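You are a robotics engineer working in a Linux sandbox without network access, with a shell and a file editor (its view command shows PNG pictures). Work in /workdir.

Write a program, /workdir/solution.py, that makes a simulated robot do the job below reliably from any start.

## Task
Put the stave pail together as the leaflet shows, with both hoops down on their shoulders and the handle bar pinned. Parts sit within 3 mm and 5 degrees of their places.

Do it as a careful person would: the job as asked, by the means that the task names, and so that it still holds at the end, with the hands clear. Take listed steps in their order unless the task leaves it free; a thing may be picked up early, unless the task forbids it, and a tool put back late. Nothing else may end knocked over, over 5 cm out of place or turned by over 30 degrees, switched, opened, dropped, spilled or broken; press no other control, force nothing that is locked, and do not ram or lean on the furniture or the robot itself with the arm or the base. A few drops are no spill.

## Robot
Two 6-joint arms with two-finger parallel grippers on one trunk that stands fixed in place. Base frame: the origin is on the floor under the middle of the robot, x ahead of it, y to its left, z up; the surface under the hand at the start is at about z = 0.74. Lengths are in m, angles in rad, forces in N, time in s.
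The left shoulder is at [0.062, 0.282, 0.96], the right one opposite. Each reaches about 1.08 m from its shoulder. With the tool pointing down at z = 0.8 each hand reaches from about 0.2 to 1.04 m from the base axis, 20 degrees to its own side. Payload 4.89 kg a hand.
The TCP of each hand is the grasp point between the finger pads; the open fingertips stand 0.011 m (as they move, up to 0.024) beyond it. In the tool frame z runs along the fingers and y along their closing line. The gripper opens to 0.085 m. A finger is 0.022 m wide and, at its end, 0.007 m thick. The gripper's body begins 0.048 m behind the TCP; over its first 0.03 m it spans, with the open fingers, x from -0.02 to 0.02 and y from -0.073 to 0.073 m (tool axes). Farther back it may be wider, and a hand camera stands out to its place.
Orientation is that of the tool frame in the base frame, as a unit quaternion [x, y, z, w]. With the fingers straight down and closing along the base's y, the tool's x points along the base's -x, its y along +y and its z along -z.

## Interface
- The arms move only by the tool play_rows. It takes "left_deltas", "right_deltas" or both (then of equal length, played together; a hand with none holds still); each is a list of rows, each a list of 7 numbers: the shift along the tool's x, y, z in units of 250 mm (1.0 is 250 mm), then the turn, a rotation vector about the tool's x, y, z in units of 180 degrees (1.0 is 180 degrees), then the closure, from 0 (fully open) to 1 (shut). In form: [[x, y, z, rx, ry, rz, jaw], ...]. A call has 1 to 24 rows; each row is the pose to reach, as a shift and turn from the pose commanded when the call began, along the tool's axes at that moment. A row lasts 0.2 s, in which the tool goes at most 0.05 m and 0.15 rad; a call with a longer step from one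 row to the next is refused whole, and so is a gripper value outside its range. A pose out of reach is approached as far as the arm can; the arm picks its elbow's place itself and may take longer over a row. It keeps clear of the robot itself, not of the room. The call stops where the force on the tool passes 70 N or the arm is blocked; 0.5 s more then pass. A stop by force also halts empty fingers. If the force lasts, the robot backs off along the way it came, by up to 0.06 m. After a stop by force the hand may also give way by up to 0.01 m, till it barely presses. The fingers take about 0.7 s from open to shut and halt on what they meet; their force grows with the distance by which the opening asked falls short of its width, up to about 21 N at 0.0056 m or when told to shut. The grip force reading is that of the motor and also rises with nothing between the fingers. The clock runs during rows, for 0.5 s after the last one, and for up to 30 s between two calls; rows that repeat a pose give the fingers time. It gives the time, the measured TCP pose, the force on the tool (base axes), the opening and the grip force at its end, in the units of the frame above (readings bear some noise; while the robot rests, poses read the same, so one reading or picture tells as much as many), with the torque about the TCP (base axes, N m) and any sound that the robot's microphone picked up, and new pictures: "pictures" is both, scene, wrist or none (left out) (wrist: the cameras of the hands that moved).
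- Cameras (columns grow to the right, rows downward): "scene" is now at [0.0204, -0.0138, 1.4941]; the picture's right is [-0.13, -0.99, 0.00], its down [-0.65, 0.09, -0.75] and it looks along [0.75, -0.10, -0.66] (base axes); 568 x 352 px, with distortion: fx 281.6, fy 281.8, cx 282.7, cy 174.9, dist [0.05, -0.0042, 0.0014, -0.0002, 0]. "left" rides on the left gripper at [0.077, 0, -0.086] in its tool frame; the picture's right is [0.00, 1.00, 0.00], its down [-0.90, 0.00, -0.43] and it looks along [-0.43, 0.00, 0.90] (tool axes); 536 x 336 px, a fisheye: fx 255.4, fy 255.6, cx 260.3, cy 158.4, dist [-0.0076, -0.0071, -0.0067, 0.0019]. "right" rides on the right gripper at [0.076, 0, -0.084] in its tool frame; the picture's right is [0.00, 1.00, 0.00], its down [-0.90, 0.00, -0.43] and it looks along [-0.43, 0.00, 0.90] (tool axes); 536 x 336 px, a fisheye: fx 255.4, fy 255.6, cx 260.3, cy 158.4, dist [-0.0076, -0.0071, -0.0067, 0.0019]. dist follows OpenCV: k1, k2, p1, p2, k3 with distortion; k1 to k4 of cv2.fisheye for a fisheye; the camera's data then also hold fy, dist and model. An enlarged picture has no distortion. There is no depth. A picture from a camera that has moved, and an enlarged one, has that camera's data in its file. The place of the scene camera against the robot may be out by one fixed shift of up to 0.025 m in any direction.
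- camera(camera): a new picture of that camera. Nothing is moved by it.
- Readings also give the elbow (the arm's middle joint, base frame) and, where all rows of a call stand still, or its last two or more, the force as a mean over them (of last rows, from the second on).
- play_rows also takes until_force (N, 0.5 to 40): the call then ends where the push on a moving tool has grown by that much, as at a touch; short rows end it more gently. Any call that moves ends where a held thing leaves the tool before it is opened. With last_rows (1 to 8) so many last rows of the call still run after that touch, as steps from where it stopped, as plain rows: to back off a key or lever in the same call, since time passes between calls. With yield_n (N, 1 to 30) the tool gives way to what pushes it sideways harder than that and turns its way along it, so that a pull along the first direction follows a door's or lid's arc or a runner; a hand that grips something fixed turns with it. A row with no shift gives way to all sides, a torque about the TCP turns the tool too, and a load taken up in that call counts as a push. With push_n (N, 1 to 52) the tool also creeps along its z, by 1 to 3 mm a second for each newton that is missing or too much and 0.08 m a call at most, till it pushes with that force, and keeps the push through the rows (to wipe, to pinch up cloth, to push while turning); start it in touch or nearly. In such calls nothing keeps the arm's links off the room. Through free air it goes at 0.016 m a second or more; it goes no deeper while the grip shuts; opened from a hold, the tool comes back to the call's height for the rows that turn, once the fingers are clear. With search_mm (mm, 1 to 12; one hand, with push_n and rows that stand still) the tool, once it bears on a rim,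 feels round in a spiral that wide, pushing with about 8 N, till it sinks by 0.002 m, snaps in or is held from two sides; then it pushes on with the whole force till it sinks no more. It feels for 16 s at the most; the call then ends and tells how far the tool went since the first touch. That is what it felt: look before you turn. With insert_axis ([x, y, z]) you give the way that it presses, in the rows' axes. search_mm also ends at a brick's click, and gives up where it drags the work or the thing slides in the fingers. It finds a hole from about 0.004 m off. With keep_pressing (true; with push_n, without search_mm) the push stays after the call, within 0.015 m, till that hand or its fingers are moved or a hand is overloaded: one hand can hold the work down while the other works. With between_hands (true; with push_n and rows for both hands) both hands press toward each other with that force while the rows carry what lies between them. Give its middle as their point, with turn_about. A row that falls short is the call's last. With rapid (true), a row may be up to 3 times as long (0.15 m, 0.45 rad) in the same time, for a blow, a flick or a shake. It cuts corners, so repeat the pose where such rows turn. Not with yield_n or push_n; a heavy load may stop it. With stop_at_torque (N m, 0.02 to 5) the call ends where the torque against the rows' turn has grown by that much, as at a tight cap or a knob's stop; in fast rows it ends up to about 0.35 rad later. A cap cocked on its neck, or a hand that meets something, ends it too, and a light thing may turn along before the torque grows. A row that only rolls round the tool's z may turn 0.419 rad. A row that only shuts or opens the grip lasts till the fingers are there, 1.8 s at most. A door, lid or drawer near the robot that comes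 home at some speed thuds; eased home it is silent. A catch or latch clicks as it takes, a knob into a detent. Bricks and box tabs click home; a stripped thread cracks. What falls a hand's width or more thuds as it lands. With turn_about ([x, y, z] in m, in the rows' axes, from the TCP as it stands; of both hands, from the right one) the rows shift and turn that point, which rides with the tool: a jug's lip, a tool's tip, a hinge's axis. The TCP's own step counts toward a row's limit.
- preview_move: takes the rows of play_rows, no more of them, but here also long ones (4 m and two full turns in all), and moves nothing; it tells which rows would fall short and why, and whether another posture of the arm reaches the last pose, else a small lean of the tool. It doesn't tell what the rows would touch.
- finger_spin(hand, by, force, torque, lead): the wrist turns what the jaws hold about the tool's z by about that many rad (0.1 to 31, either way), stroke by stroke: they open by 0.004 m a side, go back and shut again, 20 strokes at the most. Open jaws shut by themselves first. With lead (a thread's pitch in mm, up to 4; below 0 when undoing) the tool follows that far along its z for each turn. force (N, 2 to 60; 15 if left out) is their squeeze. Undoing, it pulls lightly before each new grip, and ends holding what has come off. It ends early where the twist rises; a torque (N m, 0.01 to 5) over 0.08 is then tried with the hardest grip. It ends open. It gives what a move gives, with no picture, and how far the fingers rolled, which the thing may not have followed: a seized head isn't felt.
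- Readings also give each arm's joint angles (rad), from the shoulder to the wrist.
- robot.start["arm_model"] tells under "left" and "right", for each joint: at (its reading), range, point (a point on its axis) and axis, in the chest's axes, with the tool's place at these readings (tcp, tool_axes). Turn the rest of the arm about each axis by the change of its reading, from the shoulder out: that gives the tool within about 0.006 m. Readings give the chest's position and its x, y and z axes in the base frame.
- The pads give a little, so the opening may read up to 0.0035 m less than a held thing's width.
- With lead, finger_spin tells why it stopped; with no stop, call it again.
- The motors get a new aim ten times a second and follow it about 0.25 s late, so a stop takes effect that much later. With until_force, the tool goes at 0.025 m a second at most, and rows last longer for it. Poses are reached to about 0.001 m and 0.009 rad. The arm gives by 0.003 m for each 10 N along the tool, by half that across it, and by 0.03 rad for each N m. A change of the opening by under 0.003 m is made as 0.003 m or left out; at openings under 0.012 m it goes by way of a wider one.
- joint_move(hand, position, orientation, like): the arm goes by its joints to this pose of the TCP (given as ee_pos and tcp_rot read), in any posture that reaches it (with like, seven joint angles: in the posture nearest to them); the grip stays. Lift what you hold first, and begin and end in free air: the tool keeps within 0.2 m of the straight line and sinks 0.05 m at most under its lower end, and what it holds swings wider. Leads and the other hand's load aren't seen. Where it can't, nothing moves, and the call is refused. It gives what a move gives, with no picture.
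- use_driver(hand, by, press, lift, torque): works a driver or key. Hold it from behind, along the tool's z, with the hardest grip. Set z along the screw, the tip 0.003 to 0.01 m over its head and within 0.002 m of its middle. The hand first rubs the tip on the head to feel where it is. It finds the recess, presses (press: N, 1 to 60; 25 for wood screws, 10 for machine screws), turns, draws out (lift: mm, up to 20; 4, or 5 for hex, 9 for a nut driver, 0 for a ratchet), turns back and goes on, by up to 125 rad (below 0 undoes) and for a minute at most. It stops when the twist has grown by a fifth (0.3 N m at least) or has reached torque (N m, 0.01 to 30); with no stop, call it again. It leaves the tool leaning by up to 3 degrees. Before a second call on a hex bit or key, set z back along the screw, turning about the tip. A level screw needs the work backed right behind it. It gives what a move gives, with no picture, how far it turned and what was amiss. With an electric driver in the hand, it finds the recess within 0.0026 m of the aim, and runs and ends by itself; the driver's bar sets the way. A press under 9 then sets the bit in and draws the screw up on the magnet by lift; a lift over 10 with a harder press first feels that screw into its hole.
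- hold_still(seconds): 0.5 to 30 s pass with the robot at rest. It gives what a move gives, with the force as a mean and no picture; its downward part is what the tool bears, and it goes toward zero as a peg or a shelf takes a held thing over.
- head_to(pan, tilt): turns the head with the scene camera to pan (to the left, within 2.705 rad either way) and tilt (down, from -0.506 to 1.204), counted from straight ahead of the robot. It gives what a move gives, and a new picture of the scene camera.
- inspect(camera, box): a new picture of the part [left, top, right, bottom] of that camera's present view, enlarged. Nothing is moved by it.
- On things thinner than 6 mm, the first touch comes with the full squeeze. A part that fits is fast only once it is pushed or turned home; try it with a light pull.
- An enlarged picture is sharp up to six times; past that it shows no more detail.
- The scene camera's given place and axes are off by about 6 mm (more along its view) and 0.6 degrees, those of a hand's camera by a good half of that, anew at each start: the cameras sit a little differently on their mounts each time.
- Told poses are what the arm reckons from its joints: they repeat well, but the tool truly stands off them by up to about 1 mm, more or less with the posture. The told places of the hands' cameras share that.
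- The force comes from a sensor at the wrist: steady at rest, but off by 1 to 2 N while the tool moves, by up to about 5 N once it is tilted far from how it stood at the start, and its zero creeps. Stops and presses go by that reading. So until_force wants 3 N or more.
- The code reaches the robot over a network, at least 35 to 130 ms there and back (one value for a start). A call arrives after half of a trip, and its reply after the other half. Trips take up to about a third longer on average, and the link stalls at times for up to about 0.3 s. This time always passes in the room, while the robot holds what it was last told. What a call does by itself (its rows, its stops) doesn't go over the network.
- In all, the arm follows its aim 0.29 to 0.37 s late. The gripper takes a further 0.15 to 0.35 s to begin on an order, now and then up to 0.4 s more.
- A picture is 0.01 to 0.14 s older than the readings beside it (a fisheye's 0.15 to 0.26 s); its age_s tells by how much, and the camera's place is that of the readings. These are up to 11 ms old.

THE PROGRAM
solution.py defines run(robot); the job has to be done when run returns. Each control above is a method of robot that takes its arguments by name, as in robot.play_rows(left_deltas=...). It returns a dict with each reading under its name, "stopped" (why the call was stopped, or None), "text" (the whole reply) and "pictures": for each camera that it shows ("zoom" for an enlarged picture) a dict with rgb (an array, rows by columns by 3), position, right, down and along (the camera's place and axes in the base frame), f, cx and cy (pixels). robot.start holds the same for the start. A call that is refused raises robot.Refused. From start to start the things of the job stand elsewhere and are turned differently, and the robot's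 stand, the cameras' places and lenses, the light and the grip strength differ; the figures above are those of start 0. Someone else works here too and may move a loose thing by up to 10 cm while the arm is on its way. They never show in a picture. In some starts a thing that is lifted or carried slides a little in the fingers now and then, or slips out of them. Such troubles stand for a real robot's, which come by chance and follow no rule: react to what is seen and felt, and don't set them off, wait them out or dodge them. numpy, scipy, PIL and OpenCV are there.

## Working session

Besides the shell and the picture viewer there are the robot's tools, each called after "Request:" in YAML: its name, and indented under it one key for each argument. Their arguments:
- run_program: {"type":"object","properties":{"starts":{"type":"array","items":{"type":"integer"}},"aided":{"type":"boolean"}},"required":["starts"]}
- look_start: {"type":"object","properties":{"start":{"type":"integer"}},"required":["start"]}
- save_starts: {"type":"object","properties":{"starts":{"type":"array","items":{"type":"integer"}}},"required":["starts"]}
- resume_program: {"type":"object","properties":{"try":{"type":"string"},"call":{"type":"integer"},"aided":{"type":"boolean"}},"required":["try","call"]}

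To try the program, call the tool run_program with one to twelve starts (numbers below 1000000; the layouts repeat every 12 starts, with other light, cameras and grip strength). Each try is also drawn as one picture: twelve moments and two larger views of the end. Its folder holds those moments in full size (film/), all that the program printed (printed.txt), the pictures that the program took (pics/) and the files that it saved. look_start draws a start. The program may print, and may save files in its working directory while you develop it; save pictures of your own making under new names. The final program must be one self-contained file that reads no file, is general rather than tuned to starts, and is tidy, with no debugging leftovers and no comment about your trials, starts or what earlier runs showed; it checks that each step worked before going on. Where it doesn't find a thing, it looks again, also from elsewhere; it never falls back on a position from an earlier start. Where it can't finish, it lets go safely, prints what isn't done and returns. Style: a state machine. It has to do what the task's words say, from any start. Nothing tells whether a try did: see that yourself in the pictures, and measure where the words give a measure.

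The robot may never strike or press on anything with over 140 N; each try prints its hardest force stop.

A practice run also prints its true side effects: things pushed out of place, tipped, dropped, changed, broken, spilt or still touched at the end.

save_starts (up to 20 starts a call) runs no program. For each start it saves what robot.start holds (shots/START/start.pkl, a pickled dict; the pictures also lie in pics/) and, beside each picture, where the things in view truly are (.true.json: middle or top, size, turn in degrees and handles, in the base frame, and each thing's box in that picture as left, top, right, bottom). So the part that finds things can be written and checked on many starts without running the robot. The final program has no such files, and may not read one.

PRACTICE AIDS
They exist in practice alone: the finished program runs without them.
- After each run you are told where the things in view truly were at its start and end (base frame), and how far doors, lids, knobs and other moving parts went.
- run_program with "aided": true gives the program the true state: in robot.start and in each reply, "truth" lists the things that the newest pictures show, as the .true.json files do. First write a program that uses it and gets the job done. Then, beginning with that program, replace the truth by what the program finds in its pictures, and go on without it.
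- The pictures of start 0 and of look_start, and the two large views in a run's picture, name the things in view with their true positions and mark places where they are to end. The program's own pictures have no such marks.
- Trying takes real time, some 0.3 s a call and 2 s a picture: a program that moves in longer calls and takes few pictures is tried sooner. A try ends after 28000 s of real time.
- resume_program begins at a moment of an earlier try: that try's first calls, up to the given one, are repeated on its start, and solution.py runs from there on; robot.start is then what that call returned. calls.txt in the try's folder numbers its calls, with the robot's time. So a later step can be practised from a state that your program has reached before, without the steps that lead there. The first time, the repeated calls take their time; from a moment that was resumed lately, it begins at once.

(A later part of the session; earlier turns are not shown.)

```bash
cd /workdir; ls; ls dev; wc -l src/*; cat build.py; cat dev/fresh.py; cat dev/devrun.py
```

```text
build.py
dev
pics
runs
shots
solution.py
src
src_bak1
start0
v
__pycache__
cal007.pkl
cal007b.pkl
cal007c.pkl
colstat.py
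common.py
devrun.py
dry.py
dryall
ev.py
evall
explore_lib.py
found0.pkl
found1.pkl
found10.pkl
found11.pkl
found2.pkl
found3.pkl
found4.pkl
found5.pkl
found6.pkl
found7.pkl
found8.pkl
found9.pkl
fresh.py
lg
oracle10.pkl
oracle10.py
queue.json
raw.py
rect.py
regress.py
res.npy
sheet.py
show.py
sm
t1.py
t10.py
t11.py
t12.py
t13.py
t14.py
t15.py
t16.py
t17.py
t18.py
t19.py
t2.py
t20.py
t21.py
t22.py
t3.py
t4.py
t5.py
t6.py
t7.py
t8.py
t9.py
top.py
truth0.pkl
truth1.pkl
truth10.pkl
truth11.pkl
truth2.pkl
truth3.pkl
truth4.pkl
truth5.pkl
truth6.pkl
truth7.pkl
truth8.pkl
truth9.pkl
      0 src/__pycache__
    167 src/a_geom.py
     97 src/b_camera.py
    308 src/c_shapes.py
    261 src/d_fit.py
    330 src/e_motion.py
    437 src/f_grasp.py
    360 src/g_find.py
    647 src/h_job.py
   2607 total
"""Joins src/*.py into solution.py"""
import glob,re,sys
parts=[]
for f in sorted(glob.glob('/workdir/src/?_*.py')):
    parts.append(re.sub(r'^from \w+ import \*  # dev\n+','',open(f).read(),flags=re.M).rstrip('\n'))
open(sys.argv[1] if len(sys.argv)>1 else '/workdir/solution.py','w').write('\n\n\n'.join(parts)+'\n')
import sys
sys.path.insert(0,'/workdir/dev')
from devrun import *
def run(robot): fresh(robot)
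"""Dev harness: logs, checkpoints for resume_program, oracle survey."""
import os
for _k in('OMP_NUM_THREADS','OPENBLAS_NUM_THREADS'): os.environ[_k]='1'
import sys, os, time, pickle, traceback, glob, importlib
sys.path.insert(0,'/workdir/src'); sys.path.insert(0,'/workdir/dev')
import h_job, d_fit, e_motion
from h_job import *
np.set_printoptions(precision=4,suppress=True,linewidth=200)
LOG=None; T0=time.process_time()
def log(*a):
    global LOG
    if LOG is None: LOG=open('log.txt','a')
    print(*a,file=LOG,flush=True)
class Proxy:
    def __init__(s,robot,n=0): s.r=robot; s.n=n; s.start=robot.start; s.Refused=robot.Refused; s.clock=0; s.truth=None; s.last=None
    def __getattr__(s,name):
        if name.startswith('__'): raise AttributeError(name)
        f=getattr(s.r,name)
        def call(**k):
            s.n+=1; r=f(**k); s.clock=r.get('clock',s.clock)
            if r.get('truth'): s.truth=r['truth']
            if 'clock' in r: s.last=r
            if r.get('stopped'): log('   stop',s.n,r['stopped'][:150])
            snd=[l for l in r['text'].split('\n') if 'sound' in l or 'heard' in l or 'microphone' in l]
            if snd: log('   SOUND',s.n,snd)
            return r
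        return call
def slim(v):
    import copy
    w=copy.copy(v); w.cache={k:x for k,x in v.cache.items() if k=='gain'}; return w
View.__getstate__=lambda s:{**s.__dict__,'cache':{k:x for k,x in s.cache.items() if k=='gain'}}
def _thing_state(s): return {**s.__dict__,'shape':None if s.kind in SHAPES else s.shape}
def _thing_set(s,d): s.__dict__.update(d); s.shape=s.shape or SHAPES[s.kind]
Thing.__getstate__=_thing_state; Thing.__setstate__=_thing_set
Rig.__getstate__=lambda s:{**s.__dict__,'robot':None}
def mm(d): return (np.asarray(d)*1000).round(1)
def install(job):
    """log every adjust with pictures"""
    orig=d_fit.adjust
    def adj(unknowns,views,others=(),*a,**k):
        if not job.verbose: return orig(unknowns,views,others,*a,**k)
        n=job.rig.robot.n
        pickle.dump((unknowns,views,list(others),a,k),open(f'adj_{n:04d}.pkl','wb'))
        r=orig(unknowns,views,others,*a,**k)
        log(f'   adj {n}',len(views),'views',' | '.join(f'{u.things[0].kind} {mm(twist(u.start,u.pivot))} s={u.things[0].score:.2f} v={u.things[0].visible:.0f}' for u in unknowns[:3]))
        return r
    h_job.adjust=adj
    upd=Survey.update
    def update(s):
        pickle.dump((s.world,s.views,s.joined),open(f'survey_{job.rig.robot.n:04d}.pkl','wb')); upd(s)
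    Survey.update=update
def compare(job):
    tr=job.rig.robot.truth
    if not tr: return
    K={'pail bottom':'bottom','short stave':'short','long stave':'long','wide hoop':'wide','narrow hoop':'narrow','handle bar':'bar'}; out=[]
    for t in tr:
        if t['name'] not in K: continue
        c=job.world.of_kind(K[t['name']]); e=min([np.linalg.norm(x.middle-t['centre']) for x in c]+[9])
        if e>0.003: out.append((K[t['name']],t['centre'],t['tilt'],round(e*1000)))
    if out: log('   OFF',out)
class DevJob(Job):
    verbose=True
    def step(s,state):
        r=s.rig.robot
        pickle.dump((s,state.__name__),open(f'ck_{r.n:04d}.pkl','wb'))
        extra=''; n=state.__name__
        if n=='pick': p=s.plan; extra=f'{p.arm.side} {p.thing.kind} {p.thing.middle.round(3)} final={p.grasp.final} cost={p.cost:.1f} along={p.grasp.T[:3,2].round(2)} closing={p.grasp.T[:3,1].round(2)} z={p.grasp.T[2,3]*1000:.0f} open={p.opening*1000:.0f} park={bool(s.after_parking)}'
        if n.startswith(('set_','straighten')): extra=f'slot {s.slot}'
        log(f'[{r.n}] t={r.clock:.0f} cpu={time.process_time()-T0:.0f} {n} {extra}')
        try: nxt=state()
        except Trouble as t:
            log(f'!! TROUBLE [{r.n}] {n}: {t}',[round(a.width*1000,1) for a in s.rig.arms]); compare(s); nxt=s.setback(state,t)
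        if n=='survey': log('   found',{k:[round(float(t.score),2) for t in s.world.of_kind(k)] for k in COUNTS},len(s.world.clutter),s.pail and list(s.pail.parts),mm(twist(np.eye(4),s.rig.mounts['scene'].T))); compare(s)
        if n=='inspect': log('   stray',{k:round(float(s.pail.stray(k))*1000,1) for k in s.pail.staves},'min score',min([(round(float(v.score),2),round(v.visible),str(k)) for k,v in s.pail.parts.items() if v.visible>30]+[(1,)]),{k:round(float(v.score),2) for k,v in s.pail.parts.items() if k not in s.pail.staves}); compare(s)
        if r.truth and n=='inspect' and len(s.pail.parts)>12: log('   truth',[(t['name'][:4],t['centre'],t['tilt']) for t in r.truth if t['name'] in('long stave','pail bottom','handle bar','wide hoop','narrow hoop') and np.linalg.norm(np.array(t['centre'][:2])-s.pail.bottom.middle[:2])<0.09])
        return nxt
def resume(robot,run,call,cls=DevJob):
    job,name=pickle.load(open(f'/workdir/runs/{run}/ck_{call:04d}.pkl','rb'))
    job.__class__=cls; job.rig.robot=Proxy(robot,call)
    return job,getattr(job,name)
def drive(job,state,until=None):
    install(job)
    try:
        while state and not (until and until(job,state)): state=job.step(state)
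    except Exception: log(traceback.format_exc()); print(traceback.format_exc()[-300:]); return
    log('END',job.rig.robot.clock)
def fresh(robot,until=None):
    job=DevJob(Proxy(robot)); drive(job,job.survey,until)wc: src/__pycache__: Is a directory
```

```bash
cd /workdir; cat src/a_geom.py src/b_camera.py src/c_shapes.py
```

```text
import contextlib
import copy
import functools
import itertools
import math

import cv2
import numpy as np
from scipy import ndimage, optimize
from scipy.sparse import csgraph
from scipy.spatial import ConvexHull, cKDTree
from scipy.spatial.transform import Rotation

# ---------------------------------------------------------------- geometry

EX, EY, EZ = np.eye(3)
DOWN = np.diag([-1.0, 1.0, -1.0])


def unit(v):
    v = np.asarray(v, float)
    return v / (np.linalg.norm(v, axis=-1, keepdims=True) + 1e-12)


def rot(vec):
    return cv2.Rodrigues(np.asarray(vec, float).reshape(3, 1))[0]


def rotvec(R):
    return Rotation.from_matrix(R).as_rotvec()


def pose(p=(0, 0, 0), R=None):
    T = np.eye(4)
    T[:3, 3] = p
    if R is not None:
        T[:3, :3] = R
    return T


def turned(vec):
    return pose(R=rot(vec))


def inv(T):
    return pose(-T[:3, :3].T @ T[:3, 3], T[:3, :3].T)


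def apply(T, pts):
    return pts @ T[:3, :3].T + T[:3, 3]


def shifted(T, d):
    return pose(T[:3, 3] + d, T[:3, :3])


def nudged(T, d):
    """T moved by the twist d (shift, then rotation vector) in its own axes."""
    return T @ pose(d[:3], rot(d[3:]))


def twist(A, B):
    D = inv(A) @ B
    return np.r_[D[:3, 3], rotvec(D[:3, :3])]


def gap(A, B):
    d = twist(A, B)
    return np.linalg.norm(d[:3]), np.linalg.norm(d[3:])


def between(A, B, t):
    return nudged(A, twist(A, B) * t)


def frame(z, x):
    z = unit(z)
    x = unit(x - z * (x @ z))
    return np.column_stack([x, np.cross(z, x), z])


def heading(a):
    return np.array([math.cos(a), math.sin(a), 0.0])


def yaw_of(T):
    return math.atan2(T[1, 0], T[0, 0])


def tilt_of(T):
    return math.acos(np.clip(T[2, 2], -1, 1))


def wrap(a, period=2 * math.pi):
    return (a + period / 2) % period - period / 2


def lattice(rectangle, step):
    """Points in x and y that fill a rectangle, given by its least and greatest corner."""
    return np.mgrid[tuple(slice(low, high, step) for low, high in np.transpose(rectangle))].reshape(2, -1).T


def axis_turns(axis, angles):
    return Rotation.from_rotvec(np.outer(angles, axis)).as_matrix()


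# -------------------------------------------------------------- kinematics

class Kinematics:
    """Closed-form model of one arm; the right arm is the left one's mirror image."""

    JOINTS = [0, 1, 3, 4, 5, 6]

    def __init__(self, model, chest):
        point = np.array(model["point"])[self.JOINTS]
        axis = np.array(model["axis"])[self.JOINTS]
        side = axis[1]
        flat = lambda v: np.linalg.norm(v - side * (v @ side))
        self.chest = chest
        self.sign = math.copysign(1.0, point[0, 1])
        self.mirror = np.array([1.0, self.sign, 1.0])
        self.base = np.r_[point[0, :2], point[1, 2]] * self.mirror
        self.upper = flat(point[2] - point[1])
        self.fore = flat(point[3] - point[2])
        self.offset = abs((point[4] - point[0]) @ side)
        self.knuckle = (point[5] - point[4]) @ axis[4] * self.sign
        self.hand = abs((np.array(model["tcp"]) - point[4]) @ axis[5])
        self.limits = np.array(model["range"])[self.JOINTS]

    def forward(self, q):
        """Tool poses and link points (shoulder, elbow, three wrist joints) for rows of joint angles."""
        q = np.atleast_2d(q)
        swing = axis_turns(EZ, -q[:, 0])
        ex, ey = swing[:, :, 0], swing[:, :, 1]
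        up = lambda a: ex * np.sin(a)[:, None] + EZ * np.cos(a)[:, None]
        pitch = q[:, 1] + q[:, 2] - q[:, 3]
        R = swing @ axis_turns(EY, pitch) @ axis_turns(EX, q[:, 4] - math.pi / 2) @ axis_turns(EZ, q[:, 5]) @ DOWN
        elbow = self.base + self.upper * up(q[:, 1])
        wrist1 = elbow + self.fore * up(q[:, 1] + q[:, 2])
        wrist2 = wrist1 - self.offset * ey
        wrist3 = wrist2 + self.knuckle * up(pitch + math.pi / 2)
        T = np.tile(np.eye(4), (len(q), 1, 1))
        T[:, :3, 3] = (wrist3 + self.hand * R[:, :, 2]) * self.mirror
        T[:, :3, :3] = R * np.outer(self.mirror, self.mirror)
        links = np.stack([np.broadcast_to(self.base, elbow.shape), elbow, wrist1, wrist2, wrist3], 1)
        return self.chest @ T, apply(self.chest, links * self.mirror)

    def inverse(self, T):
        """Joint angles for tool poses, and for each whether it is comfortably within reach."""
        T = inv(self.chest) @ np.reshape(T, (-1, 4, 4))
        R = T[:, :3, :3] * np.outer(self.mirror, self.mirror)
        w = T[:, :3, 3] * self.mirror - self.hand * R[:, :, 2] - self.base
        rho = np.maximum(np.hypot(w[:, 0], w[:, 1]), self.offset + 1e-6)
        psi = np.arctan2(w[:, 1], w[:, 0]) + np.arcsin(self.offset / rho)
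        local = axis_turns(EZ, -psi) @ R
        z = local[:, :, 2]
        q5 = np.arccos(np.clip(-z[:, 1], -1, 1))
        pitch = np.arctan2(-z[:, 0], -z[:, 2])
        roll = axis_turns(EX, math.pi / 2 - q5) @ axis_turns(EY, -pitch) @ local @ DOWN
        out = np.sqrt(rho ** 2 - self.offset ** 2) - self.knuckle * np.cos(pitch)
        up = w[:, 2] + self.knuckle * np.sin(pitch)
        bend = (out ** 2 + up ** 2 - self.upper ** 2 - self.fore ** 2) / (2 * self.upper * self.fore)
        q3 = np.arccos(np.clip(bend, -1, 1))
        q2 = np.arctan2(out, up) - np.arctan2(self.fore * np.sin(q3), self.upper + self.fore * np.cos(q3))
        q = np.column_stack([-psi, q2, q3, q2 + q3 - pitch, q5, np.arctan2(roll[:, 1, 0], roll[:, 0, 0])])
        ok = np.all((q > self.limits[:, 0] + 0.06) & (q < self.limits[:, 1] - 0.06), 1)
        return q, ok & (q3 > 0.25) & (np.sin(q5) > 0.3)
from a_geom import *  # dev

# ----------------------------------------------------------------- cameras

TABLE_COLOUR = np.array([100.0, 122.0, 106.0])


class View:
    """One picture with its lens and place, and the robot's own parts that may show in it."""

    def __init__(self, picture, mount, hands=(), balls=()):
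        self.rgb = picture["rgb"]
        self.told = pose(picture["position"], tidy(np.array([picture[k] for k in ("right", "down", "along")]).T))
        self.focal = np.array([picture["f"], picture.get("fy", picture["f"])])
        self.centre = np.array([picture["cx"], picture["cy"]]) - 0.5
        self.model = picture.get("model")
        self.dist = picture.get("dist")
        self.mount = mount
        self.jitter = Correction(0.0007, 0.001)
        self.hands, self.balls = hands, balls
        self.size = np.array(self.rgb.shape[1::-1])
        self.cache = {}

    @property
    def pose(self):
        return self.told @ self.mount.T @ self.jitter.T

    def pixels(self, c):
        """Pixels of points given in the camera's own axes."""
        if self.model == "fisheye":
            r = np.hypot(c[..., 0], c[..., 1]) + 1e-9
            t = np.arctan2(r, c[..., 2])
            k, s = self.dist, np.minimum(t * t, 1.6)
            scale = t * (1 + s * (k[0] + s * (k[1] + s * (k[2] + s * k[3])))) / r
            return c[..., :2] * scale[..., None] * self.focal + self.centre
        n = c[..., :2] / np.maximum(c[..., 2:], 1e-3)
        if self.model == "radial":
            k, x, y = self.dist, n[..., 0], n[..., 1]
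            s = np.minimum(x * x + y * y, 4)
            g = 1 + s * (k[0] + s * (k[1] + s * k[4]))
            n = np.stack([x * g + 2 * k[2] * x * y + k[3] * (s + 2 * x * x),
                          y * g + k[2] * (s + 2 * y * y) + 2 * k[3] * x * y], -1)
        return n * self.focal + self.centre

    def project(self, pts):
        return self.pixels(apply(inv(self.pose), pts))

    def rays(self, px):
        n = (np.asarray(px, float) - self.centre) / self.focal
        if self.model == "fisheye":
            r = np.linalg.norm(n, axis=-1) + 1e-9
            t, k = r, self.dist
            for _ in range(4):
                s = np.minimum(t * t, 1.6)
                t = r / (1 + s * (k[0] + s * (k[1] + s * (k[2] + s * k[3]))))
            c = np.concatenate([n * (np.sin(t) / r)[..., None], np.cos(t)[..., None]], -1)
        else:
            c = np.concatenate([n, np.ones_like(n[..., :1])], -1)
            for _ in range(5 if self.model else 0):
                c[..., :2] += (px - self.pixels(c)) / self.focal
        return unit(c) @ self.pose[:3, :3].T

    def on_plane(self, px, z):
        d, o = self.rays(px), self.pose[:3, 3]
        return o + d * ((z - o[2]) / np.minimum(d[..., 2], -1e-3))[..., None]

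    def inside(self, px, margin=0):
        return np.all((px >= margin) & (px <= self.size - 1 - margin), -1)


def tidy(R):
    u, _, vt = np.linalg.svd(R)
    return u @ vt


class Correction:
    """A small unknown error in a camera's told place, and how large it is likely to be."""

    def __init__(self, shift, turn):
        self.T = np.eye(4)
        self.spread = (shift,) * 3 + (turn,) * 3


class Mount(Correction):
    """What all pictures of one camera share."""

    def __init__(self, shift, turn):
        super().__init__(shift, turn)
        self.table_colour = TABLE_COLOUR


def sample(image, px, mode=cv2.INTER_LINEAR, outside=0):
    flat = np.asarray(px, np.float32).reshape(-1, 2)
    padded = np.zeros((-(-max(len(flat), 1) // 512) * 512, 2), np.float32)
    padded[:len(flat)] = flat
    out = cv2.remap(image, padded.reshape(-1, 512, 2), None, mode, borderValue=(outside,) * 4)
    return out.reshape((-1,) + image.shape[2:])[:len(flat)].reshape(px.shape[:-1] + image.shape[2:])
from b_camera import *  # dev

# ------------------------------------------------------- shapes of the parts

MM = 0.001
FACETS = 12
FACET = 2 * math.pi / FACETS
APOTHEM = 64.0 * MM                                  # pail's axis to a seated stave's inner face
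STAVE_RADII = np.array([80.0, 77.3, 74.5]) * MM      # outer face: foot, middle and top section
SHOULDERS = np.array([42.0, 88.0]) * MM
STAVE_LENGTH = {"short": 120 * MM, "long": 178 * MM}
EYE_Z, EYE = 157 * MM, 15.2 * MM                     # the square hole of a long stave
RIM_FOOT, FLOOR, PLATE_EDGE, PLATE_TOP, RIM_TOP = np.array([4.0, 14.0, 24.0, 26.3, 27.9]) * MM
PLATE_FLAT, PLATE, RIM = np.array([61.9, 63.7, 82.6]) * MM
HOOPS = {"wide": [80.1 * MM, 24 * MM], "narrow": [77.7 * MM, 15 * MM]}     # outer radius, height
HOOP_WALL = 1.3 * MM
BAR_SIDE, BAR_END, BAR_NECK, BAR_HOLE = np.array([14.0, 97.3, -82.2, 81.2]) * MM
PIN_SHAFT, PIN_HEAD, PIN_R, PIN_HEAD_R = np.array([27.0, 26.0, 2.9, 6.8]) * MM
RACK = np.array([92.6, 59.2, 9, 19.5, 52.75, 27.75, 3.5]) * MM
BLOCK = np.array([20.2, 22.0]) * MM
LEAFLET = np.array([420, 148.5, 261, 200]) * MM


class Shape:
    """A solid made of convex pieces: edge samples for fitting, planes for hiding, points for clearance."""

    def __init__(self, pieces, step=4 * MM, edges=True):
        self.pieces = [np.asarray(p, float) for p in pieces]
        hulls = [ConvexHull(p) for p in self.pieces]
        planes = [np.unique(np.round(h.equations, 6), axis=0) for h in hulls]
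        most = max(len(p) for p in planes)
        self.planes = np.array([np.vstack([p] + [p[:1]] * (most - len(p))) for p in planes])
        corners = np.vstack(self.pieces)
        self.low, self.high = corners.min(0), corners.max(0)
        self.middle = (self.low + self.high) / 2
        self.radius = np.linalg.norm(corners - self.middle, axis=1).max()
        self.edges = np.zeros((0, 13))
        skin = []
        for i, hull in enumerate(hulls):
            skin.append(hull_skin(hull, step))
            if edges:
                rows = hull_edges(hull, step)
                buried = np.delete(self.depths(rows[:, :3]), i, 1) < 0.2 * MM
                self.edges = np.vstack([self.edges, rows[~buried.any(1)]])
        skin = np.vstack(skin)
        self.skin = thinned(skin, 0.7 * step)
        self.sparse = thinned(skin, 7 * MM)

    def depths(self, pts):
        """For each point and piece, how far outside it the point lies (negative inside)."""
        flat = self.planes.reshape(-1, 4)
        return (pts @ flat[:, :3].T + flat[:, 3]).reshape(len(pts), *self.planes.shape[:2]).max(2)

    def hides(self, eye, pts, grow):
        """Whether the solid, grown by `grow`, lies between the eye and each point."""
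        flat = self.planes.reshape(-1, 4)
        start = flat[:, :3] @ eye + flat[:, 3] - grow
        rate = (pts - eye) @ flat[:, :3].T
        t = -start / np.where(np.abs(rate) < 1e-9, 1e-9, rate)
        size = (len(pts),) + self.planes.shape[:2]
        enter = np.where(rate < 0, t, 0.0).reshape(size).max(2)
        leave = np.where(rate >= 0, t, 1.0).reshape(size).min(2)
        return (enter < np.minimum(leave, 1.0)).any(1)

    def add_line(self, a, b, n1, n2, crease=0.0, step=4 * MM):
        self.edges = np.vstack([self.edges, edge_rows(np.array(a, float), np.array(b, float), n1, n2, crease, step)])

    def add_circle(self, centre, radius, up, out, crease=0.0, count=72):
        """An edge round z whose faces look along z by `up` and away from the axis by `out`."""
        a = (np.arange(count) + 0.5) * 2 * math.pi / count
        r = np.column_stack([np.cos(a), np.sin(a), 0 * a])
        rows = np.column_stack([centre + radius * r, np.cross(EZ, r), 0 * r + up * EZ, out * r, 0 * a + crease])
        self.edges = np.vstack([self.edges, rows])


def thinned(pts, step):
    return pts[np.unique(np.round(pts / step), axis=0, return_index=True)[1]]


def edge_rows(a, b, n1, n2, crease, step):
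    """Samples along an edge: point, direction, both faces' normals, weight where it is no outline."""
    count = max(1, round(np.linalg.norm(b - a) / step))
    t = (np.arange(count)[:, None] + 0.5) / count
    return np.hstack([a + t * (b - a), np.tile(np.r_[unit(b - a), n1, n2, crease], (count, 1))])


def hull_edges(hull, step):
    rows = []
    for i, (corners, others) in enumerate(zip(hull.simplices, hull.neighbors)):
        for k, j in enumerate(others):
            n1, n2 = hull.equations[i, :3], hull.equations[j, :3]
            a, b = hull.points[np.delete(corners, k)]
            if j > i and n1 @ n2 < 0.9998 and np.linalg.norm(a - b) > 0.6 * step:
                rows.append(edge_rows(a, b, n1, n2, 0.0, step))
    return np.vstack(rows + [np.zeros((0, 13))])


def hull_skin(hull, step):
    pts = [hull.points]
    for a, b, c in hull.points[hull.simplices]:
        n = int(max(np.linalg.norm(b - a), np.linalg.norm(c - a), np.linalg.norm(c - b)) / (0.7 * step)) + 1
        u, v = np.nonzero(np.add.outer(np.arange(n + 1), np.arange(n + 1)) <= n)
        pts.append(a + np.outer(u / n, b - a) + np.outer(v / n, c - a))
    return np.vstack(pts)


def cuboid(x, y, z):
    return np.array([[a, b, c] for a in x for b in y for c in z], float)


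def layers(*rings):
    """Corners of a convex piece from (outline in x and y, z) pairs."""
    return np.vstack([np.column_stack([ring, np.full(len(ring), z)]) for ring, z in rings])


def polygon(radius, count, turn=0.0):
    a = turn + np.arange(count) * 2 * math.pi / count
    return radius * np.column_stack([np.cos(a), np.sin(a)])


def ring_pieces(outer, inner, z0, z1, count=18):
    o, i = polygon(outer, count), polygon(inner, count)
    quads = [np.array([o[k - 1], o[k], i[k], i[k - 1]]) for k in range(count)]
    return [layers((q, z0), (q, z1)) for q in quads]


def stave_outline(radius, inset=0.0, seam=0.2 * MM):
    half = FACET / 2
    side = seam + inset
    a = np.linspace(-1, 1, 5) * (half - side / radius)
    arc = np.column_stack([np.sin(a), np.cos(a)]) * (radius - inset) - [0, APOTHEM]
    x = (APOTHEM + inset / 2) * math.tan(half) - side
    return np.vstack([arc, [[x, inset / 2], [-x, inset / 2]]])


def stave_shape(kind):
    """x across, y from the inner face outward, z from the foot up."""
    top = STAVE_LENGTH[kind]
    foot, waist, neck = (stave_outline(r) for r in STAVE_RADII)
    shape = Shape([layers((stave_outline(STAVE_RADII[0], 1.6 * MM), 0), (foot, 2 * MM), (foot, SHOULDERS[0])),
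                   layers((waist, SHOULDERS[0]), (waist, SHOULDERS[1])),
                   layers((neck, SHOULDERS[1]), (neck, top - 4.5 * MM), (stave_outline(STAVE_RADII[2], 2 * MM), top))])
    e = shape.edges
    step = (np.abs(e[:, 2, None] - SHOULDERS).min(1) < 0.1 * MM) & (e[:, 1] > 8 * MM)
    e[step, 12] = 1.0
    if kind == "long":
        h = EYE / 2
        for y, n in ((0.0, -EY), (STAVE_RADII[2] - APOTHEM - 0.3 * MM, EY)):
            for s in (-1, 1):
                shape.add_line((s * h, y, EYE_Z - h), (s * h, y, EYE_Z + h), n, n, 1.0, 3 * MM)
                shape.add_line((-h, y, EYE_Z + s * h), (h, y, EYE_Z + s * h), n, n, 1.0, 3 * MM)
    return shape


def bottom_shape():
    corner = 1 / math.cos(FACET / 2)
    plate, top = polygon(PLATE * corner, FACETS, FACET / 2), polygon(PLATE_FLAT * corner, FACETS, FACET / 2)
    disc = polygon(RIM - MM, 18)
    core = layers((plate, FLOOR), (plate, PLATE_EDGE), (top, PLATE_TOP))
    shape = Shape([core, layers((0.9 * disc, 0), (disc, RIM_FOOT), (disc, FLOOR))]
                  + ring_pieces(RIM, RIM - HOOP_WALL, RIM_FOOT, RIM_TOP), edges=False)
    rows = hull_edges(ConvexHull(core), 5 * MM)
    rows = rows[np.abs(rows[:, 5]) < 0.1]
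    rows[:, 12] = 0.5
    shape.edges = rows
    shape.add_circle(RIM_TOP * EZ, RIM, 1, 1, count=96)
    shape.add_circle(RIM_FOOT * EZ, RIM, -1, 1, count=96)
    return shape


def hoop_shape(kind):
    radius, height = HOOPS[kind]
    shape = Shape(ring_pieces(radius, radius - HOOP_WALL, 0, height), edges=False)
    for z, up in ((height, 1), (0, -1)):
        shape.add_circle(z * EZ, radius, up, 1)
        shape.add_circle(z * EZ, radius - HOOP_WALL, up, -1)
    return shape


def bar_shape():
    """x from the head to the tip, z along the pin's hole."""
    h = BAR_SIDE / 2
    shaft = np.vstack([cuboid((BAR_NECK, BAR_END - 4.5 * MM), (-h, h), (-h, h)),
                       cuboid((BAR_END,), (-4.2 * MM, 4.2 * MM), (-4.2 * MM, 4.2 * MM))])
    shape = Shape([cuboid((-BAR_END, BAR_NECK), (-15 * MM, 15 * MM), (-h, h)), shaft])
    for up in (-1, 1):
        shape.add_circle(np.array([BAR_HOLE, 0, up * h]), 3.6 * MM, up, 0, 1.0, 12)
    return shape


def pin_shape():
    """z from the tip to the head."""
    disc = lambda r: polygon(r, 16)
    top = PIN_SHAFT + PIN_HEAD
    return Shape([layers((disc(1.9 * MM), 0), (disc(PIN_R), 4 * MM), (disc(PIN_R), PIN_SHAFT)),
                  layers((disc(PIN_HEAD_R), PIN_SHAFT), (disc(PIN_HEAD_R), top - 2.5 * MM), (disc(4.7 * MM), top))],
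                 step=2 * MM)


def rack_shape():
    length, width, floor, top, outer, inner, rail = RACK
    x = (-length, length)
    rails = [cuboid(x, (y - rail, y + rail), (floor, top)) for y in (-outer, -inner, inner, outer)]
    return Shape([cuboid(x, (-width, width), (0, floor))] + rails, step=5 * MM)


def leaflet_shape():
    """x from the front edge to the back; only the printed sheet has edges."""
    width, depth, height, foot = LEAFLET
    corners = [np.array([x, y, z]) for x, z in ((0, 0.003), (depth, height)) for y in (-width / 2, width / 2)]
    shape = Shape([corners + [c + [0.004, 0, -0.003] for c in corners] + list(cuboid((foot,), (-width / 2, width / 2), (0,)))],
                  step=7 * MM, edges=False)
    face = unit([-height, 0, depth])
    for i, j in ((0, 1), (1, 3), (3, 2), (2, 0)):
        shape.add_line(corners[i], corners[j], face, 0.1 * np.cross(face, unit(corners[j] - corners[i])) - face, 1.0, 8 * MM)
    return shape


def part_shapes():
    shapes = {kind: stave_shape(kind) for kind in STAVE_LENGTH}
    shapes.update({kind: hoop_shape(kind) for kind in HOOPS})
    block = Shape([cuboid((-BLOCK[0], BLOCK[0]), (-BLOCK[0], BLOCK[0]), (0, BLOCK[1]))])
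    shapes.update(bottom=bottom_shape(), bar=bar_shape(), pin=pin_shape(), rack=rack_shape(), block=block,
                  leaflet=leaflet_shape())
    return shapes


SHAPES = part_shapes()


class Thing:
    def __init__(self, kind, T, shape=None):
        self.kind, self.T, self.shape = kind, T, shape or SHAPES[kind]
        self.score = self.visible = 0.0
        self.misses = []

    @property
    def middle(self):
        return apply(self.T, self.shape.middle)

    @property
    def skin(self):
        return apply(self.T, self.shape.skin)

    def at(self, T):
        return Thing(self.kind, T, self.shape)


# -------------------------------------------------------- shape of the robot

OPEN = 85 * MM


def fingertip(width):
    """How far the fingertips stand beyond the TCP at this opening."""
    return math.sqrt((57.5 * MM) ** 2 - (min(width, OPEN) / 2 - 5.5 * MM) ** 2) - 33 * MM


def gripper_boxes(width):
    """Rows of (x0, x1, y0, y1, z0, z1) in the tool frame, for y >= 0; the pad comes first."""
    h, tip = width / 2 / MM, fingertip(width) / MM
    return MM * np.array([
        (-11, 11, h, h + 7, tip - 38, tip),
        (-7.5, 7.5, h + 6, h + 13.5, tip - 40, tip - 5),
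        (-13.5, 13.5, h + 1, h + 18, tip - 50, tip - 38),
        (-14, 14, h + 1, h + 31, tip - 60, tip - 44),
        (-19.5, 19.5, h / 2, h + 14, -90, tip - 56),
        (-14, 14, h, min(h + 41, 75), tip - 76, tip - 58),
        (-14, 14, 0, 62 + 0.3 * h, -100, tip - 74),
        (-19.5, 19.5, 0, 42, -100, -48),
        (-40, 40, 0, 42, -205, -88),
        (-57, -35, 0, 17, -127, -78),
        (35, 103, 0, 17, -130, -78)])


def gripper_corners(width, grow=0.0):
    """The corners of the gripper's boxes, both halves."""
    boxes = gripper_boxes(width) + grow * np.array([-1, 1] * 3)
    half = np.stack([boxes[:, [x, y, z]] for x in (0, 1) for y in (2, 3) for z in (4, 5)], 1)
    return np.vstack([half, half * [1, -1, 1]])


@functools.lru_cache(maxsize=None)
def gripper_skin(millimetres):
    hulls = [ConvexHull(corners) for corners in gripper_corners(millimetres * MM)]
    return thinned(np.vstack([hull_skin(hull, 7 * MM) for hull in hulls]), 4 * MM)


def gripper_gaps(local, width):
    """Distances from points in the tool frame to the gripper, negative inside it."""
    boxes = gripper_boxes(width)
    p = np.stack([local[..., 0], np.abs(local[..., 1]), local[..., 2]], -1)[..., None, :]
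    d = np.maximum(boxes[:, 0::2] - p, p - boxes[:, 1::2])
    return (np.sqrt((np.maximum(d, 0) ** 2).sum(-1)) + np.minimum(d.max(-1), 0)).min(-1)


TRUNK, TRUNK_RADIUS = np.outer(np.arange(0.6, 1.6, 0.12), EZ), 0.15
BALL_RADII = np.array([0.065] * 6 + [0.068] * 2 + [0.048] * 7 + [0.058] * 5)


def arm_balls(links):
    """Centres of the balls that cover an arm, for rows of link points."""
    shoulder, elbow, first, second, third = np.moveaxis(links, -2, 0)
    inward = second - first
    row = lambda a, b, ts: [a + t * (b - a) for t in ts]
    return np.stack(row(shoulder + inward, elbow + inward, np.linspace(0, 1, 6)) + [elbow + inward / 2]
                    + row(elbow, first, np.arange(8) / 8) + row(first, second, (0, 0.5))
                    + row(second, third, (0, 0.5, 1)), -2)
```

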